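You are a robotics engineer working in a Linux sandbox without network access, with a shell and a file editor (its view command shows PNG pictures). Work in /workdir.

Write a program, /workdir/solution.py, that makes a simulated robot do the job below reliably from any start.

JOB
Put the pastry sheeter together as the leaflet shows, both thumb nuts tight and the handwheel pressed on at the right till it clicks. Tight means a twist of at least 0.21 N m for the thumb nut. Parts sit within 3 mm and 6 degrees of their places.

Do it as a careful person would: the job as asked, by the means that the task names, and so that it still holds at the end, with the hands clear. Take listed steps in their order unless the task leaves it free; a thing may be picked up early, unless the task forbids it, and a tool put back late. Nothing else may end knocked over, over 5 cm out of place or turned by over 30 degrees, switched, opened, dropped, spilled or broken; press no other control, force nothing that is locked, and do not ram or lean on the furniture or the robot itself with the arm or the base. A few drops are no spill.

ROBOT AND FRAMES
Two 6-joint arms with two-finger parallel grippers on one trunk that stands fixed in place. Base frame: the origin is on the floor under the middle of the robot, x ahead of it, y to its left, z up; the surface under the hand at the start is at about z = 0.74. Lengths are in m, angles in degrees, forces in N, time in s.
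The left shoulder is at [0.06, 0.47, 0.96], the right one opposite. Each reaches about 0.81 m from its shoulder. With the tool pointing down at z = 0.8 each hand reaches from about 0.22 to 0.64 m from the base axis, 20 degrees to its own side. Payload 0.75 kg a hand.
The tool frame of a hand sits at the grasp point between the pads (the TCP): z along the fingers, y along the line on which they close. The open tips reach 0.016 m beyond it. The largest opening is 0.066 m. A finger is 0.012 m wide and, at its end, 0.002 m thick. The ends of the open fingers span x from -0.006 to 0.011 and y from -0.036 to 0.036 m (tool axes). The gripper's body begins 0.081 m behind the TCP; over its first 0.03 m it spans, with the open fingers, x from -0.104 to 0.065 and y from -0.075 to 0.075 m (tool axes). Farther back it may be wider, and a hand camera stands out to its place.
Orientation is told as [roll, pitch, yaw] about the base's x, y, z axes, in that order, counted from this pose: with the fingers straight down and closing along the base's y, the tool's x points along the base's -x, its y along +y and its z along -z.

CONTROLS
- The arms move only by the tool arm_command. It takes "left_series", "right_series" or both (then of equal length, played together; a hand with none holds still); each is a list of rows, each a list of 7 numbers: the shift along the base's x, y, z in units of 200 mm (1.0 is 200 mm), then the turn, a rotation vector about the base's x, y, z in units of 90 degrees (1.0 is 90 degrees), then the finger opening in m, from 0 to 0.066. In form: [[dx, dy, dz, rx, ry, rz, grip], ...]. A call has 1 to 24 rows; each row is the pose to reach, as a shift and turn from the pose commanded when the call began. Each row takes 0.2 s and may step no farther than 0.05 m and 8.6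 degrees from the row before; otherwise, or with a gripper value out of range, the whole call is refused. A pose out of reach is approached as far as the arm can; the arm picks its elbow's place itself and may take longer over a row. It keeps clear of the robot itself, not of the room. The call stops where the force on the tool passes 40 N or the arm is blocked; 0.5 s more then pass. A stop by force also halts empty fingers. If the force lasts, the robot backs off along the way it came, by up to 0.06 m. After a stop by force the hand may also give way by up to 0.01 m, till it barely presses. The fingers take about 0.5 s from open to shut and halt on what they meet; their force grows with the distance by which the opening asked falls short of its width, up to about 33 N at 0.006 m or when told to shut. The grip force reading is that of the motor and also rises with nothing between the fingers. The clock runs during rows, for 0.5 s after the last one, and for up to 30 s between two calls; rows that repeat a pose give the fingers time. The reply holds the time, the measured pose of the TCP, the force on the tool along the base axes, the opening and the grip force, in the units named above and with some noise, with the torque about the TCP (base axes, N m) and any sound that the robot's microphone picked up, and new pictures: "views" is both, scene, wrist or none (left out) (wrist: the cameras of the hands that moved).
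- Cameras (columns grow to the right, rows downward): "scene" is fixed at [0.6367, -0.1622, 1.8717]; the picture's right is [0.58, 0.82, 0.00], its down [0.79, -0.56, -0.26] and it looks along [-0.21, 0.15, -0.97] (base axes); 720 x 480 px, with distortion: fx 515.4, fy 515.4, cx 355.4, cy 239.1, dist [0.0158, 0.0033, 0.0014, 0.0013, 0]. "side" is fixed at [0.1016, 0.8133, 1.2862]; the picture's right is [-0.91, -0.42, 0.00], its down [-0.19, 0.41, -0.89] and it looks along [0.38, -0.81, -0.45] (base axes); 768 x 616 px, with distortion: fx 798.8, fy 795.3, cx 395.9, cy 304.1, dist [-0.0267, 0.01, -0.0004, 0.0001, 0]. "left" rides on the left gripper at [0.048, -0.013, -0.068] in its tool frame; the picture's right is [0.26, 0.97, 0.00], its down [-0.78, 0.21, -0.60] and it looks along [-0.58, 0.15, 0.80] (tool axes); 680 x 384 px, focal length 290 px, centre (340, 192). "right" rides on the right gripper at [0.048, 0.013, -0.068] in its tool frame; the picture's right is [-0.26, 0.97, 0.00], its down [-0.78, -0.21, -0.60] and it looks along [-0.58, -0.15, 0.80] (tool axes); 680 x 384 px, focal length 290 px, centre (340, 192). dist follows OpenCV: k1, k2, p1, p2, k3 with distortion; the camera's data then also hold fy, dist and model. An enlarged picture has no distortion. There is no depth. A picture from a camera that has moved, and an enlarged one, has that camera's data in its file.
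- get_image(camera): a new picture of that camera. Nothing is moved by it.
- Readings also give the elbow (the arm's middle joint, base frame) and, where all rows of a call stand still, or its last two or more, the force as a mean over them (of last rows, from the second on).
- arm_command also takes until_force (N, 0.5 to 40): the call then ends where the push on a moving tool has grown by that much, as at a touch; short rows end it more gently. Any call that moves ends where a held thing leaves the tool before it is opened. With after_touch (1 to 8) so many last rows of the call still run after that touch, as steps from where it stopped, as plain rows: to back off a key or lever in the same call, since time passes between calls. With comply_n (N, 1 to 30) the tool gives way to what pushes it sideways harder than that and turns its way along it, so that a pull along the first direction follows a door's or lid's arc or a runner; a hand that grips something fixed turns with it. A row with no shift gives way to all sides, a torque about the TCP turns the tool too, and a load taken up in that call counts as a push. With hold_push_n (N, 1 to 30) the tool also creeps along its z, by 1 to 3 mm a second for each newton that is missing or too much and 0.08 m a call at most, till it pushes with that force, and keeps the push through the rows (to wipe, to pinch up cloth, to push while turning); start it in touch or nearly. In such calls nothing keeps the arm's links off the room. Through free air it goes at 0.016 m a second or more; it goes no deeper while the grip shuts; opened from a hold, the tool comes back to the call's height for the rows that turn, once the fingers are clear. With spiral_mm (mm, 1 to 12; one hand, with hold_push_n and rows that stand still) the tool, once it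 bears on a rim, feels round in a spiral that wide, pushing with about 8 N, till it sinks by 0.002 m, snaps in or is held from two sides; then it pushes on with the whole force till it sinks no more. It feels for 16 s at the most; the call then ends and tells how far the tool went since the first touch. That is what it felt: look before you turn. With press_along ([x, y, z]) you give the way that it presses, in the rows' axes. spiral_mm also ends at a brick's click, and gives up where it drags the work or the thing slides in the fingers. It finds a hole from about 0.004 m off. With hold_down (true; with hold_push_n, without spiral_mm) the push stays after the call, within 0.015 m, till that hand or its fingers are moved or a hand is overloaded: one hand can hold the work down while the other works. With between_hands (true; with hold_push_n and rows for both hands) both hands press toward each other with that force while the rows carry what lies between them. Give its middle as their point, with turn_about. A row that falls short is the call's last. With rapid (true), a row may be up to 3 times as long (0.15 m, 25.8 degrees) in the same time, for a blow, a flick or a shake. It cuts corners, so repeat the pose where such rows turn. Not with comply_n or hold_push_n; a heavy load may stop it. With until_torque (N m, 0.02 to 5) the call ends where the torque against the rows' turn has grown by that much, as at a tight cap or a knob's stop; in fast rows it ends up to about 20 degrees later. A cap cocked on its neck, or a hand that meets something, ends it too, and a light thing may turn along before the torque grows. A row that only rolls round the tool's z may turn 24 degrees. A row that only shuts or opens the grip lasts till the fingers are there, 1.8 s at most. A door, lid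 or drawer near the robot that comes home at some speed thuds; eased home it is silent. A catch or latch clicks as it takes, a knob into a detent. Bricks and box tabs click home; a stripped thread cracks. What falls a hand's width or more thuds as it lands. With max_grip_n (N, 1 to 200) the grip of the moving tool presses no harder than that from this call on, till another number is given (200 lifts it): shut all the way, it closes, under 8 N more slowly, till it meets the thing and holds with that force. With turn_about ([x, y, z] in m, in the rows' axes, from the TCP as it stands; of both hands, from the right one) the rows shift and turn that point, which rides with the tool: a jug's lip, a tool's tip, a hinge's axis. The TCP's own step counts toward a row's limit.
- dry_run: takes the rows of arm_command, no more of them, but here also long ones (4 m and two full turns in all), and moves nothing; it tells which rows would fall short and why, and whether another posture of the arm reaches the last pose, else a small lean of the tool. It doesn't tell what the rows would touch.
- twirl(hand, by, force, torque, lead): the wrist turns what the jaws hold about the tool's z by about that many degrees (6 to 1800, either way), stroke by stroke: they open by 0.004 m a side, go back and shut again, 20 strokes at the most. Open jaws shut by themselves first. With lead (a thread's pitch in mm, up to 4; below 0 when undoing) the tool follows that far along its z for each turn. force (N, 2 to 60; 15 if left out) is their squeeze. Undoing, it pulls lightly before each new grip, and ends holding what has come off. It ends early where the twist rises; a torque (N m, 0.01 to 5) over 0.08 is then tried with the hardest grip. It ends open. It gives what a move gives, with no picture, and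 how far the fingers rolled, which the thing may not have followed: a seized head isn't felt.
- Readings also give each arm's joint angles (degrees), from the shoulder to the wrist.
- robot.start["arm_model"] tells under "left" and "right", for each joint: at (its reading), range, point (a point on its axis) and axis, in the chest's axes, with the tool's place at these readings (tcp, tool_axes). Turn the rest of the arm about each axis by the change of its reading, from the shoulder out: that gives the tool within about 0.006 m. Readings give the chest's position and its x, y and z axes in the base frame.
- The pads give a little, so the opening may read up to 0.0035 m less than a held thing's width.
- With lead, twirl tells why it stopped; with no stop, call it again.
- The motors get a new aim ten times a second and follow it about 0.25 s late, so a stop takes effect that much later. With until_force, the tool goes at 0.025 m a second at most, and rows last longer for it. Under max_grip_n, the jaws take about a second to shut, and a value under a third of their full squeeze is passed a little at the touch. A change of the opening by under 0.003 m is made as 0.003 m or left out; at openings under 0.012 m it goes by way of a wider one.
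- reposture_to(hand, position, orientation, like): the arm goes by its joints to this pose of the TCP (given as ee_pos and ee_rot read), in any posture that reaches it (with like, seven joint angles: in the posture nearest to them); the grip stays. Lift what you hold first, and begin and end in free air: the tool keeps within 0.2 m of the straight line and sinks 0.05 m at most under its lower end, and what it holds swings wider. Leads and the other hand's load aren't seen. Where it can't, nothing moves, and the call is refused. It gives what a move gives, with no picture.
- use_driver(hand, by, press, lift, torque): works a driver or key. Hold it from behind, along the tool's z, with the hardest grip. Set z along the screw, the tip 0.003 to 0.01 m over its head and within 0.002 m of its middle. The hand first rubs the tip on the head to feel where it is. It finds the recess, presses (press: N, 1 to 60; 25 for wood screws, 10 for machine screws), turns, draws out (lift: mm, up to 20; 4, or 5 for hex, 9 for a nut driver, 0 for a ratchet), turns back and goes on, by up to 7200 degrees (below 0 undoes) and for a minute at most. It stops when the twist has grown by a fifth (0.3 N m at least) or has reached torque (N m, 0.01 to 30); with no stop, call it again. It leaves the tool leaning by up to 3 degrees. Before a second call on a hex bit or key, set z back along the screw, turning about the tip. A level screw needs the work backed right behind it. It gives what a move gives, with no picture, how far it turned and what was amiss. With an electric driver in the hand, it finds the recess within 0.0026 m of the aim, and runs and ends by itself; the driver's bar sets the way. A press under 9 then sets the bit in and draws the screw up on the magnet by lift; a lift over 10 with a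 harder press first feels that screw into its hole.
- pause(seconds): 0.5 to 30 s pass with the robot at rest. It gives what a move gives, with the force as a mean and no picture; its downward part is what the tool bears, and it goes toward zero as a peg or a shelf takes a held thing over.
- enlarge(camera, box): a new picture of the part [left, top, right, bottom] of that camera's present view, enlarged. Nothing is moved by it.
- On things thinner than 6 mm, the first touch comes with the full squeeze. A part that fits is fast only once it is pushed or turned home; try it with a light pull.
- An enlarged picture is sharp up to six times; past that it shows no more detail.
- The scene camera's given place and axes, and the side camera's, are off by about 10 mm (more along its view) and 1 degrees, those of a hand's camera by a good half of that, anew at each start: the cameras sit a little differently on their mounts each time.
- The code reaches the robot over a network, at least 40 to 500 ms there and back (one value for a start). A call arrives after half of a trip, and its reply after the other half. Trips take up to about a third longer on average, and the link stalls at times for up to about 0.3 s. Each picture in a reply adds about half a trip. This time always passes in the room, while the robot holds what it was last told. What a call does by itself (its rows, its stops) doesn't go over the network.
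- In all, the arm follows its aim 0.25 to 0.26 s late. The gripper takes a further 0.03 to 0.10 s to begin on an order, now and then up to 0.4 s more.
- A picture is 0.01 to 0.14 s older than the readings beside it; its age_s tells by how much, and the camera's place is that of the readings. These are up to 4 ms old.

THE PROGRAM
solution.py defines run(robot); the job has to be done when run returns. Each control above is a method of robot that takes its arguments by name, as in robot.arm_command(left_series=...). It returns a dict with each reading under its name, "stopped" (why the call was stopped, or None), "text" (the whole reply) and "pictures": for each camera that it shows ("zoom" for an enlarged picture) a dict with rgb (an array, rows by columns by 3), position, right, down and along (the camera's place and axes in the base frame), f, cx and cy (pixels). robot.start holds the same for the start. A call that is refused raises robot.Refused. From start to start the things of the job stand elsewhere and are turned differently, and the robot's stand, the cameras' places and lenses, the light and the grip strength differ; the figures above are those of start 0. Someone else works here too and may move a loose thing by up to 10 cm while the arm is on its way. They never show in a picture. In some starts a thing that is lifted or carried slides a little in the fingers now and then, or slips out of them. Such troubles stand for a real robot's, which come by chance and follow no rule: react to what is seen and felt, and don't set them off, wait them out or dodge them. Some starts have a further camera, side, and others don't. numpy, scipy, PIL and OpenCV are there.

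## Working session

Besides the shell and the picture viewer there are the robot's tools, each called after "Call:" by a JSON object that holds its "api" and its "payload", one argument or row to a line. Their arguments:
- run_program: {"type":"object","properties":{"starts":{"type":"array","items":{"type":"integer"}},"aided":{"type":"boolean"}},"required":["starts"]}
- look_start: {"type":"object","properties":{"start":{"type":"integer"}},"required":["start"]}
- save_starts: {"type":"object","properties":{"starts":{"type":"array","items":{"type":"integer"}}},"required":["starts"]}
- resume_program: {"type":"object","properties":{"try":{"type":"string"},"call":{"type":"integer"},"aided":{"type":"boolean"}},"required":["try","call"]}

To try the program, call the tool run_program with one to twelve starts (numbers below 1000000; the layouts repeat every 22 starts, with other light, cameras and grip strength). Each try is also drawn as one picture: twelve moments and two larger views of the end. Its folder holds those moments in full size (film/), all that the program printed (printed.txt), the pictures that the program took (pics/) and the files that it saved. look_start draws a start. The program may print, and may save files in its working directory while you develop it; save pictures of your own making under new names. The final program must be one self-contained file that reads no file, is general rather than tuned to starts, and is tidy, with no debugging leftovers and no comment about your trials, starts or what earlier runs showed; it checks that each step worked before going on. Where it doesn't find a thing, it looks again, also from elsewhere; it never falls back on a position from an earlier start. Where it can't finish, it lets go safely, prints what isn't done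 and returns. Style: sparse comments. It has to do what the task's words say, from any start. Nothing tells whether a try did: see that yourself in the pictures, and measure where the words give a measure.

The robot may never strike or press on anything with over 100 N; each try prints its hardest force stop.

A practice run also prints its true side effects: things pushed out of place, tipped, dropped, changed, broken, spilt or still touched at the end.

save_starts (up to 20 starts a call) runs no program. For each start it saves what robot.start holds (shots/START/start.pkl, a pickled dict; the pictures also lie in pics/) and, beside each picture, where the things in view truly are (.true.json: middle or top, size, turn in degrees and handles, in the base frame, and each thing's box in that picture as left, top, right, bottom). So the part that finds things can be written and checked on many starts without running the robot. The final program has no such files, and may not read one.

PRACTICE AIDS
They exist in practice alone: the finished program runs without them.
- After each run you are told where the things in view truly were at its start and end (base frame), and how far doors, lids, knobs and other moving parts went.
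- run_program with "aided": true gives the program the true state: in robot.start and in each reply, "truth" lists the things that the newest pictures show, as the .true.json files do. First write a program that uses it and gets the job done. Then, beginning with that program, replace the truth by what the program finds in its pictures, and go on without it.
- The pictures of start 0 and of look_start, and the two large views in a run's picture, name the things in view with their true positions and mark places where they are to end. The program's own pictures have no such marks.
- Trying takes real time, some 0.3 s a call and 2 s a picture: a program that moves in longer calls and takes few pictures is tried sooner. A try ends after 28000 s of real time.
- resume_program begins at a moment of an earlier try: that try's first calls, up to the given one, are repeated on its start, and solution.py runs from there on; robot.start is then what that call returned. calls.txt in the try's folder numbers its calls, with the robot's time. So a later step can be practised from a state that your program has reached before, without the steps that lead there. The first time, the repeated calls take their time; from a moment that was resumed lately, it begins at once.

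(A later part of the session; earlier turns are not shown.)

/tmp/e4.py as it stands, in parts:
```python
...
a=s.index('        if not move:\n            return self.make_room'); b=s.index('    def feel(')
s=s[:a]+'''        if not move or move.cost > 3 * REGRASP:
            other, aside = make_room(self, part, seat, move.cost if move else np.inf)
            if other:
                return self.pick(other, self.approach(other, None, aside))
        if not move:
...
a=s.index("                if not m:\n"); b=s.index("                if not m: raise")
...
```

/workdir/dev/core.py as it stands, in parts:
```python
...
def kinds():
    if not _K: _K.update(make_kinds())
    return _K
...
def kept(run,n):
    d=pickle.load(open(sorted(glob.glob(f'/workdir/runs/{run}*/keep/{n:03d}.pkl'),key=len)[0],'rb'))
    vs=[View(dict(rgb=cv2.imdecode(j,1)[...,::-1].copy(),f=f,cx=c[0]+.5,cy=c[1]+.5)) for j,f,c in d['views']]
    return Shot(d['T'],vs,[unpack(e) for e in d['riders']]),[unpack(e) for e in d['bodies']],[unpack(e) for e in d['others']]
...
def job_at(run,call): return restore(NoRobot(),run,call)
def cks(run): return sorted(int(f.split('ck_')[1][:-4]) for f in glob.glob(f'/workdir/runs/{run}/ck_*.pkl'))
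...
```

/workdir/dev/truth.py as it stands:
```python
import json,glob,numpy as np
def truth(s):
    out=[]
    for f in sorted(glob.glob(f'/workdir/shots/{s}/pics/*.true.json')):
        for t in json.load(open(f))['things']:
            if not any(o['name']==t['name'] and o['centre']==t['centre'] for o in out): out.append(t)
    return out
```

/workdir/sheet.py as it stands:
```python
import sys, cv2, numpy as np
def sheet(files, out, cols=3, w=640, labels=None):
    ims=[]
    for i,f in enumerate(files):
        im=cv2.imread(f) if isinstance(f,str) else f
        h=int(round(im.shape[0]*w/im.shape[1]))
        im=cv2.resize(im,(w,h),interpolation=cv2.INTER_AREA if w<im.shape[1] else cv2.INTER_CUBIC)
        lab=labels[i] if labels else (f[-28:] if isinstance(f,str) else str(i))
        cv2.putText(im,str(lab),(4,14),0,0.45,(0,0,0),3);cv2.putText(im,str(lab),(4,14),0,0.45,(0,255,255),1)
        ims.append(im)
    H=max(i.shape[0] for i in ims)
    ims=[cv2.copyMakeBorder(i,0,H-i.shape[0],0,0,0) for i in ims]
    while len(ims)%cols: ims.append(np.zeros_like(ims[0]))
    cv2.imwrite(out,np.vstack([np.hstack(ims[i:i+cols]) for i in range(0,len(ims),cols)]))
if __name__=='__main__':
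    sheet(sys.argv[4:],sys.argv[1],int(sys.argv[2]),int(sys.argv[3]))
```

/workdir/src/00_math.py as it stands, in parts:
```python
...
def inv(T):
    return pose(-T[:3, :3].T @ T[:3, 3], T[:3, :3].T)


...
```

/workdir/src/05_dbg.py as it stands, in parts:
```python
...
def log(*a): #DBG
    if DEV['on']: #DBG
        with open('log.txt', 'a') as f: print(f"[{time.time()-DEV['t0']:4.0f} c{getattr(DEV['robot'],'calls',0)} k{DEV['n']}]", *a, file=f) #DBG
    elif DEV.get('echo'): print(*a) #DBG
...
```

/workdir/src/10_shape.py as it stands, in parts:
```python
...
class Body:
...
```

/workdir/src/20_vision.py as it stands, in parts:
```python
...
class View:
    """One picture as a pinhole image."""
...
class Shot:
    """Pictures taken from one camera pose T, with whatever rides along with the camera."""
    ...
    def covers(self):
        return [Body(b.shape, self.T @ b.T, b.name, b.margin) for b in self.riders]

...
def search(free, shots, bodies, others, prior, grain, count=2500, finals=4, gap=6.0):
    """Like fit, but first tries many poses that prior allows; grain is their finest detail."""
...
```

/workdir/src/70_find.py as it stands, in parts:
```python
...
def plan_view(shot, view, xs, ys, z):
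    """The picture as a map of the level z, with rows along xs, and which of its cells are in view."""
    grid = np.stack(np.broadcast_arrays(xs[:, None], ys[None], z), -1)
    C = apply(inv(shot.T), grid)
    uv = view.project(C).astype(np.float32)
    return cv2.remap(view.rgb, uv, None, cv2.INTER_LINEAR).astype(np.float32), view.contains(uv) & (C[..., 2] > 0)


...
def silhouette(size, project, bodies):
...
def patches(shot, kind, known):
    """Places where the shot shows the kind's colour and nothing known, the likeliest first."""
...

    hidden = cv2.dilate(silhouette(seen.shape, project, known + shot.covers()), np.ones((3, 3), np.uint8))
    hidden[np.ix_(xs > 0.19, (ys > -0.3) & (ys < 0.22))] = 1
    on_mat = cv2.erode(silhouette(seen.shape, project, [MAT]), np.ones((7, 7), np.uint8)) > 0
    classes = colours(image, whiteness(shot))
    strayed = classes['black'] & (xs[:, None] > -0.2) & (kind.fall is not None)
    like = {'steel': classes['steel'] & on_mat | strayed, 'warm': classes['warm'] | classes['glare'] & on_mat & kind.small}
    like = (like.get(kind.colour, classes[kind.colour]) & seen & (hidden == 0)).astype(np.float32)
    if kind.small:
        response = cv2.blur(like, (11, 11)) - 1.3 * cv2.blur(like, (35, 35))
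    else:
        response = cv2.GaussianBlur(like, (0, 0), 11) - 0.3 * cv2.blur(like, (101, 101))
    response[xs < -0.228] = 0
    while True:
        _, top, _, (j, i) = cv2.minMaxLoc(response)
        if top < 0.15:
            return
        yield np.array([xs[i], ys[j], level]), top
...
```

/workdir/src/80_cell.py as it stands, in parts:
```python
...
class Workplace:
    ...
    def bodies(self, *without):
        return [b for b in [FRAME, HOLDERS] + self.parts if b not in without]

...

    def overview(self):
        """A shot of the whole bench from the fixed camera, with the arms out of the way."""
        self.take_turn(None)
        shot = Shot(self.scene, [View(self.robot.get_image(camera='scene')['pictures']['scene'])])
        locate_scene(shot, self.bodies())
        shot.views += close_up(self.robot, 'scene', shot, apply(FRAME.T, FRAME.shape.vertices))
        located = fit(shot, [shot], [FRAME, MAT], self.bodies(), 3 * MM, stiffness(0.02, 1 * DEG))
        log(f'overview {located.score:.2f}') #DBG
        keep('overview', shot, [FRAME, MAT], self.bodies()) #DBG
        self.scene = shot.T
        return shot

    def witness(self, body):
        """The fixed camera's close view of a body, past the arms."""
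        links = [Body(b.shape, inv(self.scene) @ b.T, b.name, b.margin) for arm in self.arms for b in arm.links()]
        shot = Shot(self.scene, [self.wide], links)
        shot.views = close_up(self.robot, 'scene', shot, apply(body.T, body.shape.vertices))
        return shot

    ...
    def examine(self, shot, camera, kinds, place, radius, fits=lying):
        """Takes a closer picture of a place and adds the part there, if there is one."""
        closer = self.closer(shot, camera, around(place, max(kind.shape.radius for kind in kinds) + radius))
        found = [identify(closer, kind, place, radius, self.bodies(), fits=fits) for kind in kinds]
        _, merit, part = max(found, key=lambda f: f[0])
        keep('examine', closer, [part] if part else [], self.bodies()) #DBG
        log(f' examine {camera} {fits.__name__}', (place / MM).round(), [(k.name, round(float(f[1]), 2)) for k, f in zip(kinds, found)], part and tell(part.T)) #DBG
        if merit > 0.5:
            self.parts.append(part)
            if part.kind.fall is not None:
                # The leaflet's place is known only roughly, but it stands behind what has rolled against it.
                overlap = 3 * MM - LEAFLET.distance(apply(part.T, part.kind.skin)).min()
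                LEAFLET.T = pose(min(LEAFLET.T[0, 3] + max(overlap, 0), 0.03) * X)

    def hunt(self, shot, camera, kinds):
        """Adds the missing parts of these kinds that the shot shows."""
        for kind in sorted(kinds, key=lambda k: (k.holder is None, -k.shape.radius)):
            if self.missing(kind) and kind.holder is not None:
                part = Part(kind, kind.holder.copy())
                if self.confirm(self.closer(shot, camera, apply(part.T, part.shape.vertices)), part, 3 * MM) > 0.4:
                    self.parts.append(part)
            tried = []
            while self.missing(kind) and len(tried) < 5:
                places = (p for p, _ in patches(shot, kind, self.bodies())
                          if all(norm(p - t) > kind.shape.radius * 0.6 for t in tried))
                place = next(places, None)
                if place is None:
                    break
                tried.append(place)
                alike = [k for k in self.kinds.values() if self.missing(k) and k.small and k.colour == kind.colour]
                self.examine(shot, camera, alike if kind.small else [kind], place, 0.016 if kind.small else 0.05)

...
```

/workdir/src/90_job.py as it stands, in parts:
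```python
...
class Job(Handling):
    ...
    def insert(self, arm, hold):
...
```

```bash
cd /workdir && cat dev/t_pat.py && cat dev/core.py && cat src/50_terrain.py && grep -n "def links" -A22 src/60_arm.py && grep -n "class Shot" -A50 src/20_vision.py
```

```text
from core import *
import re
rows=[]
for run in sorted(glob.glob('/workdir/runs/03[2-9]_*')+glob.glob('/workdir/runs/04*_*')):
    run=os.path.basename(run)
    try:
        l=[l for l in open(f'/workdir/runs/{run}/log.txt') if 'overview' in l][0]
        n=int(re.search(r' k(\d+)\]',l).group(1))+1; c=cks(run)[0]
        if c>130: continue
        job=job_at(run,c); shot,_,_=kept(run,n)
    except Exception as e: continue
    if run=='036_start140':
        p=[p for p in job.parts if p.name=='top block' and p.centre[2]>0.03][0]; p.T=at(-208,88,0)
    shot=Shot(shot.T,shot.views[:1])
    if hasattr(job,'arm_covers'):
        for a in job.arms: a.q=a.PARKED.copy()
        shot.riders=job.arm_covers()
    for p in job.parts:
        if p.kind.holder is not None: continue
        ps=list(itertools.islice(patches(shot,p.kind,job.bodies(p)),12))
        r=[(k,t) for k,(pl,t) in enumerate(ps) if norm(pl[:2]-p.centre[:2])<(0.016 if p.kind.small else 0.05)]
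        k,t=r[0] if r else (99,0)
        other=max([t2 for pl,t2 in ps if norm(pl[:2]-p.centre[:2])>0.1]+[0])
        rows.append((t-other,run,p.name,(p.centre/MM).round(),k,round(t,2),round(other,2)))
rows.sort(key=lambda r:r[0])
print(len(rows),'rank>0:',sum(r[4]>0 for r in rows),'rank>2:',sum(r[4]>2 for r in rows))
for r in rows[:int(sys.argv[1]) if len(sys.argv)>1 else 14]: print(*r[1:])
import os,glob,sys,pickle,time,json
sys.path.insert(0,'/workdir'); sys.path.insert(0,'/workdir/dev')
for _f in sorted(glob.glob('/workdir/'+os.environ.get('SRC','src')+'/*.py')):
    exec(compile(open(_f).read(),_f,'exec'))
from sheet import sheet
np.set_printoptions(suppress=True,precision=2,linewidth=170)
def load(run,name='log.pkl'): return pickle.load(open(f'/workdir/runs/{run}/{name}','rb'))
def draw(shot,view,bodies,others=(),up=1,gap=3,gamma=0.8,crop=None,reach=0.6*MM):
    im=(255*(view.rgb[...,::-1]/255.)**gamma).astype(np.uint8)
    im=cv2.resize(im,None,fx=up,fy=up,interpolation=cv2.INTER_CUBIC)
    one=Shot(shot.T,[view],shot.riders); allp=[]
    for b in bodies:
        P,t=one.visible(view,b,others,gap)
        if not len(P): continue
        m=Matches(one,view,b,P,t,reach); s=m.support(); allp.append(m.uv)
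        for (u,v),q in zip((m.uv+0.5)*up-0.5,s):
            cv2.circle(im,(int(round(u*16)),int(round(v*16))),int(8*up**.5),(0,255,0) if q>0.4 else (255,0,255),-1,cv2.LINE_AA,4)
    if crop is not None and allp:
        p=np.vstack(allp)*up; lo=np.maximum(p.min(0)-crop,0).astype(int); hi=(p.max(0)+crop).astype(int)
        im=im[lo[1]:hi[1],lo[0]:hi[0]]
    return im
from truth import truth
def start(s): return pickle.load(open(f'/workdir/shots/{s}/start.pkl','rb'))
def true_world(things):
    g=[t for t in things if t['name']=='finger guard'][0]; R=turn(Z*(g['yaw']+90)*DEG)
    return pose(np.r_[g['centre'][:2],0.755]+R@X*0.170,R)
_K={}
def kinds():
    if not _K: _K.update(make_kinds())
    return _K
def unpack(e):
    name,T,margin,corners=e
    if corners is not None:
        s=Shape()
        for c in corners: s.solid(c/MM)
        return Body(s.done(),T,name,margin)
    if name in kinds(): return Part(kinds()[name],T)
    return {'frame':FRAME,'mat':MAT,'holders':HOLDERS,'leaflet':LEAFLET}[name]
def kept(run,n):
    d=pickle.load(open(sorted(glob.glob(f'/workdir/runs/{run}*/keep/{n:03d}.pkl'),key=len)[0],'rb'))
    vs=[View(dict(rgb=cv2.imdecode(j,1)[...,::-1].copy(),f=f,cx=c[0]+.5,cy=c[1]+.5)) for j,f,c in d['views']]
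    return Shot(d['T'],vs,[unpack(e) for e in d['riders']]),[unpack(e) for e in d['bodies']],[unpack(e) for e in d['others']]
def loadall(p):
    out=[]
    with open(p,'rb') as f:
        while True:
            try: out.append(pickle.load(f))
            except EOFError: return out
exec(open('/workdir/dev/harness.py').read())
class NoRobot: Refused=KeyError
def job_at(run,call): return restore(NoRobot(),run,call)
def cks(run): return sorted(int(f.split('ck_')[1][:-4]) for f in glob.glob(f'/workdir/runs/{run}/ck_*.pkl'))
def job_near(run,call): return job_at(run,max([c for c in cks(run) if c<=call] or cks(run)[:1]))
# ---------------------------------------------------------------- free space

MARGINS = np.array([1, 2.5, 5, 10]) * MM
CORNER, CELLS = np.array([-330, -760]), np.array([760, 1520])


def relief(body):
    """The body's heights on a millimetre grid, grown by each margin, and the grid's first cell."""
    key = body.T.tobytes()
    if body.relief is None or body.relief[0] != key:
        def cells(points, border):
            xy = apply(body.T, points)[:, :2] / MM - CORNER
            return [np.clip(v, 0, CELLS).astype(int) for v in (xy.min(0) - border, xy.max(0) + border + 1)]

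        low, high = cells(body.shape.vertices, 12)
        height = np.full(np.maximum(high - low, 1), -1, np.float32)
        for planes, corners in zip(body.shape.planes, body.shape.corners):
            a, b = cells(corners, 1)
            n = planes[:, :3] @ body.T[:3, :3].T
            rise = np.where(np.abs(n[:, 2]) < 1e-5, 1e-5, n[:, 2])
            xy = (np.mgrid[a[0]:b[0], a[1]:b[1]].transpose(1, 2, 0) + CORNER) * MM
            z = -(xy @ n[:, :2].T + planes[:, 3] - n @ body.T[:3, 3]) / rise
            top, bottom = z[..., rise > 0].min(-1), z[..., rise < 0].max(-1)
            patch = height[a[0] - low[0]:b[0] - low[0], a[1] - low[1]:b[1] - low[1]]
            np.maximum(patch, np.where(top >= bottom, top, -1), out=patch)
        grown = []
        for margin in MARGINS:
            r = np.arange(-int(margin / MM), int(margin / MM) + 1)
            disc = (np.hypot(*np.meshgrid(r, r)) <= margin / MM).astype(np.uint8)
            grown.append(cv2.dilate(height, disc) + np.float32(margin))
        body.relief = key, low, np.array(grown)[:, :high[0] - low[0], :high[1] - low[1]]
    return body.relief[1:]


class Terrain:
    """What stands on the bench, as seen from straight above."""

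    def __init__(self, bodies):
        self.heights = np.empty((len(MARGINS), *CELLS), np.float32)
        self.heights[:] = (BENCH + MARGINS)[:, None, None]
        for body in bodies:
            (i, j), grown = relief(body)
            patch = self.heights[:, i:i + grown.shape[1], j:j + grown.shape[2]]
            np.maximum(patch, grown, out=patch)

    def gaps(self, points):
        """For each margin, how far the points are above the obstacles."""
        i, j = np.clip(points[..., :2] / MM - CORNER + 0.5, 0, CELLS - 1).astype(int).reshape(-1, 2).T
        return points[..., 2].ravel() - self.heights[:, i, j]

    def headroom(self, points):
        return self.gaps(points).min(1)

    def clearance(self, points):
        """The number of margins by which the points are clear."""
        return int((self.headroom(points) >= 0).sum())

    def first_hit(self, eye, place):
        """Where the line from eye to place first meets the obstacles."""
        line = place + np.outer(np.arange(0.2, 0, -0.004), unit(eye - place))
        hits = line[self.gaps(line)[0] < 8 * MM]
        return hits[0] if len(hits) else place

    def topple(self, kind, T):
        """The pose in which a part comes to rest when it is let down from T."""
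        for _ in range(5):
            points, centre = apply(T, kind.skin[::5]), apply(T, kind.shape.centre)
            hull = ConvexHull(np.column_stack([(points - centre)[:, :2], self.gaps(points)[0]]), qhull_options='QJ')
            planes = hull.equations[hull.equations[:, 2] < -0.01]
            tip = np.cross(Z, planes[(planes[:, 3] / planes[:, 2]).argmin(), :3])
            T = moved(T, np.r_[0, 0, 0, tip / max(norm(tip) / 0.15, 1)], centre)
        return moved(T, -(self.headroom(apply(T, kind.skin))[0] + MARGINS[0]) * Z)


GROUND = Terrain([MAT])


342:    def links(self):
343-        """The hand and the forearm, for what they hide from other cameras."""
344-        elbow, wrist = apply(self.model.base, self.chain.forward(self.q + self.model.bias)[1][2::2])
345-        return [Body(finger_shape(self.opening), self.tool, 'fingers', 2 * MM), Body(PALM, self.tool, 'palm', 2 * MM),
346-                Body(FOREARM, pose(wrist, swing(Z, elbow - wrist)), 'forearm', 7 * MM)]
347-
348-    def shoot(self, *targets):
349-        """A picture from the hand, and a closer one of each group of world points."""
350-        picture = self.robot.get_image(camera=self.side)['pictures'][self.side]
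351-        q = self.chain.solve(camera_pose(picture) @ inv(self.nominal), self.q)
352-        self.q = self.q if q is None else q
353-        shot = Shot(self.tool @ self.model.mount, [View(picture)], self.riders())
354-        for points in targets:
355-            shot.views += close_up(self.robot, self.side, shot, points)
356-        return shot
357-
358-    def sight(self, shot, landmarks, others, fresh=False):
359-        """Finds the camera among the landmarks and corrects the arm's model; returns the points seen."""
360-        shot.T = self.tool @ self.model.mount
361-        doubt = self.model.doubt(self.q)
362-        slopes = lever(shot.T, np.zeros(3))[:3]
363-        wrong = np.sqrt(np.linalg.eigvalsh(slopes @ doubt @ slopes.T)[-1])
364-        prior = np.linalg.inv(doubt * 1.5 + np.diag(np.repeat([1.0 * MM, 0.3 * DEG], 3) ** 2))
84:class Shot:
85-    """Pictures taken from one camera pose T, with whatever rides along with the camera."""
86-
87-    def __init__(self, T, views=(), riders=()):
88-        self.T, self.views, self.riders = T, list(views), list(riders)
89-
90-    def covers(self):
91-        return [Body(b.shape, self.T @ b.T, b.name, b.margin) for b in self.riders]
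92-
93-    def visible(self, view, body, others, gap=6.0):
94-        """Points on the body's edges that this view shows, about gap pixels apart."""
95-        eye, back = self.T[:3, 3], inv(self.T)
96-        local = apply(inv(body.T), eye)
97-        near = max(norm(local - body.shape.centre) - 0.6 * body.shape.radius, 0.06)
98-        P, t, probe = body.shape.outline(local, body.shape.spacing * view.f / near / gap)
99-        C = apply(back @ body.T, P)
100-        uv = view.project(C)
101-        keep = (C[:, 2] > 0.02) & view.contains(uv)
102-        for other in self.views:
103-            if other.f > 1.4 * view.f:
104-                keep &= ~other.contains(other.project(C), 12)
105-        t = t @ body.T[:3, :3].T
106-        P = apply(body.T, P)
107-        keep &= np.abs((unit(P - eye) * t).sum(1)) < 0.97
108-        P, t, probe = P[keep], t[keep], probe[keep]
109-        keep = ~body.shape.hides(local, probe, -0.06 * MM)
110-        P, t = P[keep], t[keep]
111-        for other in list(others) + self.covers():
112-            if other is not body and len(P):
113-                keep = ~other.hides(eye, P)
114-                P, t = P[keep], t[keep]
115-        return P, t
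116-
117-
118-class Matches:
119-    """Model points of one view and body with the image edges found beside them."""
120-
121-    def __init__(self, shot, view, body, P, t, reach):
122-        self.shot, self.view, self.body = shot, view, body
123-        self.local = apply(inv(body.T), P)
124-        back = inv(shot.T)
125-        C = apply(back, P)
126-        self.uv = view.project(C)
127-        tangent = unit(view.project(apply(back, P + 1e-4 * t)) - self.uv)
128-        self.normal = tangent[:, ::-1] * [1, -1]
129-        self.pixel = C[:, 2] / view.f
130-        self.reach = np.maximum(max(reach, 3 * body.shape.rough) / self.pixel, 2.5)
131-        self.found, self.weight = view.edges_near(self.uv, self.normal, self.reach)
132-
133-    def residuals(self):
134-        """World points, offsets to the found edges, and pixels per metre of point motion."""
```

```bash
cd /workdir && cat src/40_parts.py | sed -n 1,140p
```

```text
# ---------------------------------------------------------------- the kit

SIDES = (-1, 1)
RESCUE = 8
BENCH = -15 * MM
MAT_X, MAT_Y = (-207, 138), (-428, 428)


def at(x, y, z, R=None):
    return pose(np.array([x, y, z]) * MM, R)


def spins(axis, count):
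    return [pose(R=turn(axis * 2 * np.pi * k / count)) for k in range(count)]


def frame_shape():
    s = Shape().box((-85, 85), (-100, 100), (3, 15), 1.7)
    for i, j in itertools.product(SIDES, SIDES):
        s.lathe((62 * i, 78 * j, 0), Z, [(15, 7), (75.1, 7)])
        s.lathe((62 * i, 78 * j, 0), Z, [(75.1, 3.5), (84, 3.5), (87, 1.2)], rings=[0])
        s.prism(1, (78.1 * j, 91.9 * j), [(12.1 * i, 15), (29.9 * i, 15), (29.9 * i, 134.9),
                                          (13.8 * i, 134.9), (12.1 * i, 131.7)])
        s.box((23.8 * i, 27.1 * i), (30.2 * j, 59.8 * j), (15, 20.7))
    for j in SIDES:
        s.box((-12.1, 12.1), (78.1 * j, 91.9 * j), (15, 40))
        s.lathe((-21 * j, 85 * j, 0), Z, [(134.9, 3.85), (153.6, 3.85), (155.1, 2.9)], rings=[0, 2])
        s.box((-33.4, -29.9), (73.1 * j, 80.5 * j), (90, 130))
        s.box((-42.3, -38.4), (73.1 * j, 84.4 * j), (90, 124))
        s.box((-38.4, -29.9), (80.5 * j, 84.4 * j), (90, 126))
        s.box((-38.4, -33.4), (73.1 * j, 80.5 * j), (90, 94))
    return s.done()


def holder_shape():
    s = Shape()
    for i, j in itertools.product(SIDES, SIDES):
        for x in (10, 90):
            s.solid(list(itertools.product((x + 6.5 * i, x + 10.5 * i), (287 + 83 * j, 293 + 83 * j), (0, 26))))
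        s.solid(list(itertools.product((-170 + 2 * i, -170 + 6 * i), (55 * j - 6, 55 * j + 6), (0, 13))))
        s.solid(list(itertools.product((-168, -127), (-190 + 8 * j, -190 + 12 * j), (0, 15))))
        s.solid(list(itertools.product((-147.5 + 24 * i, -147.5 + 34 * i), (-198, -182), (0, 10))))
    for y in (-300, -375):
        s.solid(list(itertools.product((-163, -157), (y - 3, y + 3), (0, 9))))
    s.solid(list(itertools.product((-100, -49), (205, 375), (0, 7.5))))
    return s.done()


def block_shape(height, notch=None):
    s = Shape(0.35)
    solid = notch or height
    for ends, w in (((-10.35, -7.5), 16.95), ((-7.5, 7.5), 11.5), ((7.5, 10.35), 16.95)):
        s.prism(1, ends, [(x * i, z) for i in SIDES for x, z in ((w - 1.7, 0), (w, 2.3), (w, solid))])
        for i in SIDES if notch else ():
            s.prism(1, ends, [(6.5 * i, notch), (w * i, notch), (w * i, height),
                              (8.35 * i, height), (6.5 * i, height - 3.1)])
    return s.done()


def roller_shape(spline):
    s = Shape().lathe((0, 0, 0), Y, [(-73.4, 16.8), (-71.5, 19), (71.5, 19), (73.4, 16.8)])
    for j in SIDES:
        s.lathe((0, 0, 0), Y * j, [(73.4, 5.95), (99.9, 5.95)])
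    if spline:
        s.lathe((0, 0, 0), -Y, [(99.9, 4.2), (112, 4.2), (116, 2.5)], rings=[2])
    return s.done()


def table_shape():
    s = Shape().box((-27.9, 27.9), (-65.9, 65.9), (10, 12.5))
    for i in SIDES:
        s.box((-27.9, 27.9), (63.4 * i, 65.9 * i), (12.5, 23))
        s.box((24.6 * i, 27 * i), (-60.4, 60.4), (0, 10))
        s.box((-11.8, 11.8), (65.9 * i, 88.8 * i), (10, 12.5))
        s.ring((0, 78 * i, 12.5), Z, 4.3).ring((0, 78 * i, 10), Z, 4.6)
    return s.done()


def pan_shape():
    s = Shape()
    s.solid(list(itertools.product((-19.3, 19.3), (-71.9, 71.9), (0, 2))))
    for i, (out, half, along) in itertools.product(SIDES, ((X, 22.3, 71.9 * Y), (Y, 74.9, 19.3 * X))):
        foot = np.outer(SIDES, along) + i * half * out
        rim, wall = foot + 15.9 * Z, 3 * i * out
        s.solid(np.vstack([foot, rim, foot - wall, rim - wall]))
        s.edge(*foot, -Z, i * out, 2.6)
        s.edge(*rim, Z, i * out, 0.9)
        s.edge(*rim - wall, Z, -i * out, 1.3)
    return s.done()


def bridge_shape():
    s = Shape().box((-30, 30), (-96, 96), (0, 5.8)).box((-7, 7), (-34.8, 34.8), (5.8, 27.7), 2.8)
    return s.ring((-21, 85, 5.8), Z, 4.55).ring((21, -85, 5.8), Z, 4.55).done()


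def nut_shape():
    def core(*fineness):
        return Shape(*fineness).lathe((0, 0, 0), Z, [(0, 9), (5, 9)]).ring((0, 0, 18), Z, 4.35).ring((0, 0, 0), Z, 5.35)

    s = core(0.35, 0.45).lathe((0, 0, 0), Z, [(5.8, 14.15), (6.5, 14.8), (17.2, 14.8), (18, 14.15)], rings=[0, 3])
    teeth = core(0.3, 0.15).lathe((0, 0, 0), Z, [(5.5, 13.2), (6.5, 14.2), (17, 14.2), (18, 13.2)], [], False)
    rim = np.array(spins(Z, 48))[:, :3, 0] * np.resize([15, 14.2], (48, 1))
    normals = unit(np.cross(rim - np.roll(rim, 1, 0), Z))
    for k, out in enumerate(normals):
        for z, face in ((5.5, -Z), (18, Z)):
            teeth.edge(*0.935 * rim[[k - 1, k]] + z * Z, face, unit(face + out))
            teeth.edge(*rim[[k - 1, k]] + z * Z - face, out, unit(face + out))
        if k % 2 == 0:
            teeth.edge(rim[k] + 9 * Z, rim[k] + 14 * Z, out, normals[k + 1])
    s.fine = teeth.done()
    return s.done()


def wheel_shape():
    s = Shape().lathe((0, 0, 0), Y, [(-7, 35), (-4, 38), (4, 38), (7, 35)])
    s.lathe((0, 0, 0), Y, [(7, 11), (15, 11)], rings=[1])
    s.lathe((31, 0, 0), Y, [(-32, 3.7), (-28, 5.8), (-20, 5.8), (-7, 3.5)], rings=[0])
    s.ring((0, 7, 0), Y, 29).ring((0, -7, 0), Y, 29).ring((0, -7.1, 0), Y, 11)
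    return s.ring((0, 15, 0), Y, 5.95).done()


FRAME = Body(frame_shape(), pose(), 'frame')
MAT = Body(Shape(2).box(MAT_X, MAT_Y, (-15, 0), 2).done(), pose(), 'mat')
HOLDERS = Body(holder_shape(), pose(), 'holders', 1.5 * MM)
LEAFLET = Body(Shape().prism(1, (-340, 260), [(168, -15), (340, -15), (340, 225), (262, 225)]).done(), pose(), 'leaflet')
TRUNK = Shape().box((-50, 170), (-592, 592), (600, 822)).done()


class Kind:
    """A kind of part. twins leave it looking the same; downs are the ways it can lie."""

    def __init__(self, name, colour, shape, twins, downs, holder=None, weight=0.4):
        self.name, self.colour, self.shape, self.twins = name, colour, shape, np.array(twins)
        self.holder, self.weight, self.fall = holder, weight, None
        self.skin = skin(shape.corners, 2.5 * MM)
        self.small, self.long = shape.radius < 0.035, shape.radius > 0.07
        self.ends = np.outer(SIDES, Y) * shape.high[:, 1].max() * self.long
        self.rests, self.grasps, self.racked, self.leans = [self.rest(down) for down in downs], [], [], []
```

```bash
cd /workdir/dev && grep -n "overview" ../runs/036_start140/log.txt | head -2; cat > t_ov.py <<'EOF'
from core import *
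import re
def first_overview(run):
    l=[l for l in open(f'/workdir/runs/{run}/log.txt') if 'overview' in l][0]
    n=int(re.search(r' k(\d+)\]',l).group(1))+1; c=cks(run)[0]
    job=job_at(run,c); shot,_,_=kept(run,n)
    return job,shot
if __name__=='__main__':
    ims=[]
    for run in sys.argv[1:]:
        job,shot=first_overview(run)
        xs, ys = np.arange(-0.26, 0.28, 0.002), np.arange(-0.72, 0.72, 0.002)
        image, seen = plan_view(shot, shot.views[0], xs, ys, 0.008)
        ims.append(image[::-1,::-1,::-1].astype(np.uint8))
    cv2.imwrite('/workdir/v/a.png',np.vstack(ims))
EOF
python t_ov.py 036_start140 035_start147 035_start146
```

```text
43:[ 148 c55 k14] overview 0.80
156:[ 547 c193 k72] overview 0.80
```

View /workdir/v/a.png

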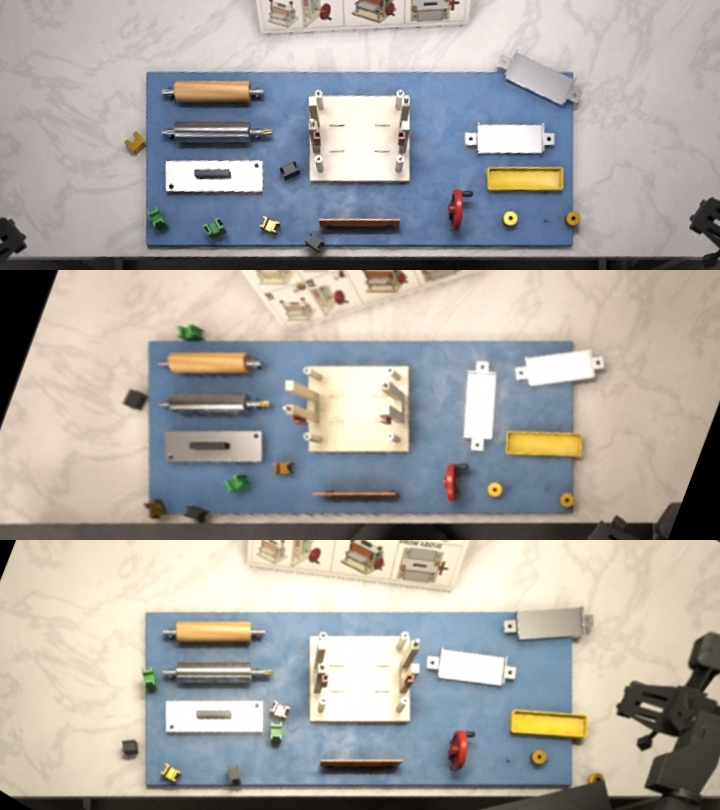

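```bash
cd /workdir && cp -r src src_bak_036 && python - <<'EOF'
import sys
sys.path.insert(0,'/workdir/dev'); from ed import sub
sub('70', """    if kind.small:
        response = cv2.blur(like, (11, 11))""", """    like[(xs < -0.2) & (classes['black'] & seen).sum(1) > 0.4 * seen.sum(1)] = 0
    if kind.small:
        response = cv2.blur(like, (11, 11))""")
sub('70', """    like[(xs < -0.2) & (classes['black'] & seen).sum(1) > 0.4 * seen.sum(1)] = 0
""", """    floor = (xs < -0.2) & ((classes['black'] & seen).sum(1) > 0.4 * seen.sum(1))
    like[floor] = 0
""")
sub('80', """        shot = Shot(self.scene, [View(self.robot.get_image(camera='scene')['pictures']['scene'])])
        locate_scene""", """        shot = self.from_above(View(self.robot.get_image(camera='scene')['pictures']['scene']))
        locate_scene""")
sub('80', """        links = [Body(b.shape, inv(self.scene) @ b.T, b.name, b.margin) for arm in self.arms for b in arm.links()]
        shot = Shot(self.scene, [self.wide], links)
""", """        shot = self.from_above(self.wide)
""")
sub('80', """    def overview(self):""", """    def from_above(self, view):
        links = [Body(b.shape, inv(self.scene) @ b.T, b.name, b.margin) for arm in self.arms for b in arm.links()]
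        return Shot(self.scene, [view], links)

    def overview(self):""")
sub('80', "len(tried) < 5", "len(tried) < 8")
sub('80', "        if merit > 0.5:\n", "        if merit > (0.5 if fits is lying else 0.6):\n")
s=open('/workdir/dev/t_pat.py').read()
s=s.replace("hasattr(job,'arm_covers')","hasattr(job,'from_above')").replace("shot.riders=job.arm_covers()","shot.riders=job.from_above(shot.views[0]).riders")
open('/workdir/dev/t_pat.py','w').write(s)
EOF
cd dev && time python t_pat.py 14
```

```text
603 rank>0: 13 rank>2: 8
035_start146 thumb nut [-80. -77.  52.] 99 0 0.74
032_start76 thumb nut [280. 274.  -0.] 99 0 0.72
035_start146 lower bearing [-64. 161.  12.] 5 0.48 0.74
035_start147 top block [ 21. 457.  -5.] 5 0.3 0.46
036_start143 top block [-109.  153.   13.] 3 0.37 0.47
036_start143 top block [-60. 150.  13.] 1 0.4 0.47
032_start76 lower bearing [-196.  405.   13.] 1 0.67 0.72
034_start131 top block [-119.  120.   14.] 2 0.4 0.45
032_start78 dough table [ 147. -348.    7.] 99 0 0
035_start144 dough table [ 151. -350.    1.] 99 0 0
035_start144 thumb nut [-174. -400.    9.] 99 0 0
035_start146 lower bearing [-189.  376.   13.] 0 0.77 0.74
032_start76 lower bearing [-80. 152.  13.] 0 0.75 0.72
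035_start146 thumb nut [-157. -356.    9.] 0 0.78 0.74
real	3m23.529s
user	3m24.161s
sys	0m0.347s
```

```bash
cd /workdir/dev && cat > t_ov2.py <<'EOF'
from t_ov import *
ims=[]
for a in sys.argv[1:]:
    run,name=a.split(':')
    job,shot=first_overview(run)
    for arm in job.arms: arm.q=arm.PARKED.copy()
    shot=Shot(shot.T,shot.views[:1],job.from_above(shot.views[0]).riders)
    kind=job.kinds[name]
    xs, ys = np.arange(-0.26, 0.28, 0.002), np.arange(-0.72, 0.72, 0.002)
    image, seen = plan_view(shot, shot.views[0], xs, ys, 0.008)
    im=image[...,::-1].astype(np.uint8).copy()
    eye=shot.T[:3,3]
    def project(P):
        P = eye + (P - eye) * (0.008 - eye[2]) / np.minimum(P[:, 2:] - eye[2], -0.01)
        return (P[:, 1::-1] - [ys[0], xs[0]]) / 0.002
    m=silhouette(seen.shape,project,shot.covers())
    cv2.drawContours(im,cv2.findContours(m,cv2.RETR_LIST,cv2.CHAIN_APPROX_NONE)[0],-1,(0,255,0),1)
    ps=list(itertools.islice(patches(shot,kind,job.bodies(*[p for p in job.parts if p.kind is kind])),10))
    im=im[::-1,::-1].copy()
    for k,(p,t) in enumerate(ps):
        c=(int(len(ys)-1-(p[1]-ys[0])/0.002),int(len(xs)-1-(p[0]-xs[0])/0.002))
        cv2.circle(im,c,12,(255,0,255),1); cv2.putText(im,f'{t:.2f}',(c[0]+8,c[1]-10),0,0.4,(0,0,255),1)
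    ims.append(im)
cv2.imwrite('/workdir/v/a.png',np.vstack(ims))
EOF
python t_ov2.py "035_start146:lower bearing" "035_start147:top block" "036_start143:top block" "035_start144:dough table"
```

```text
(no output)
```

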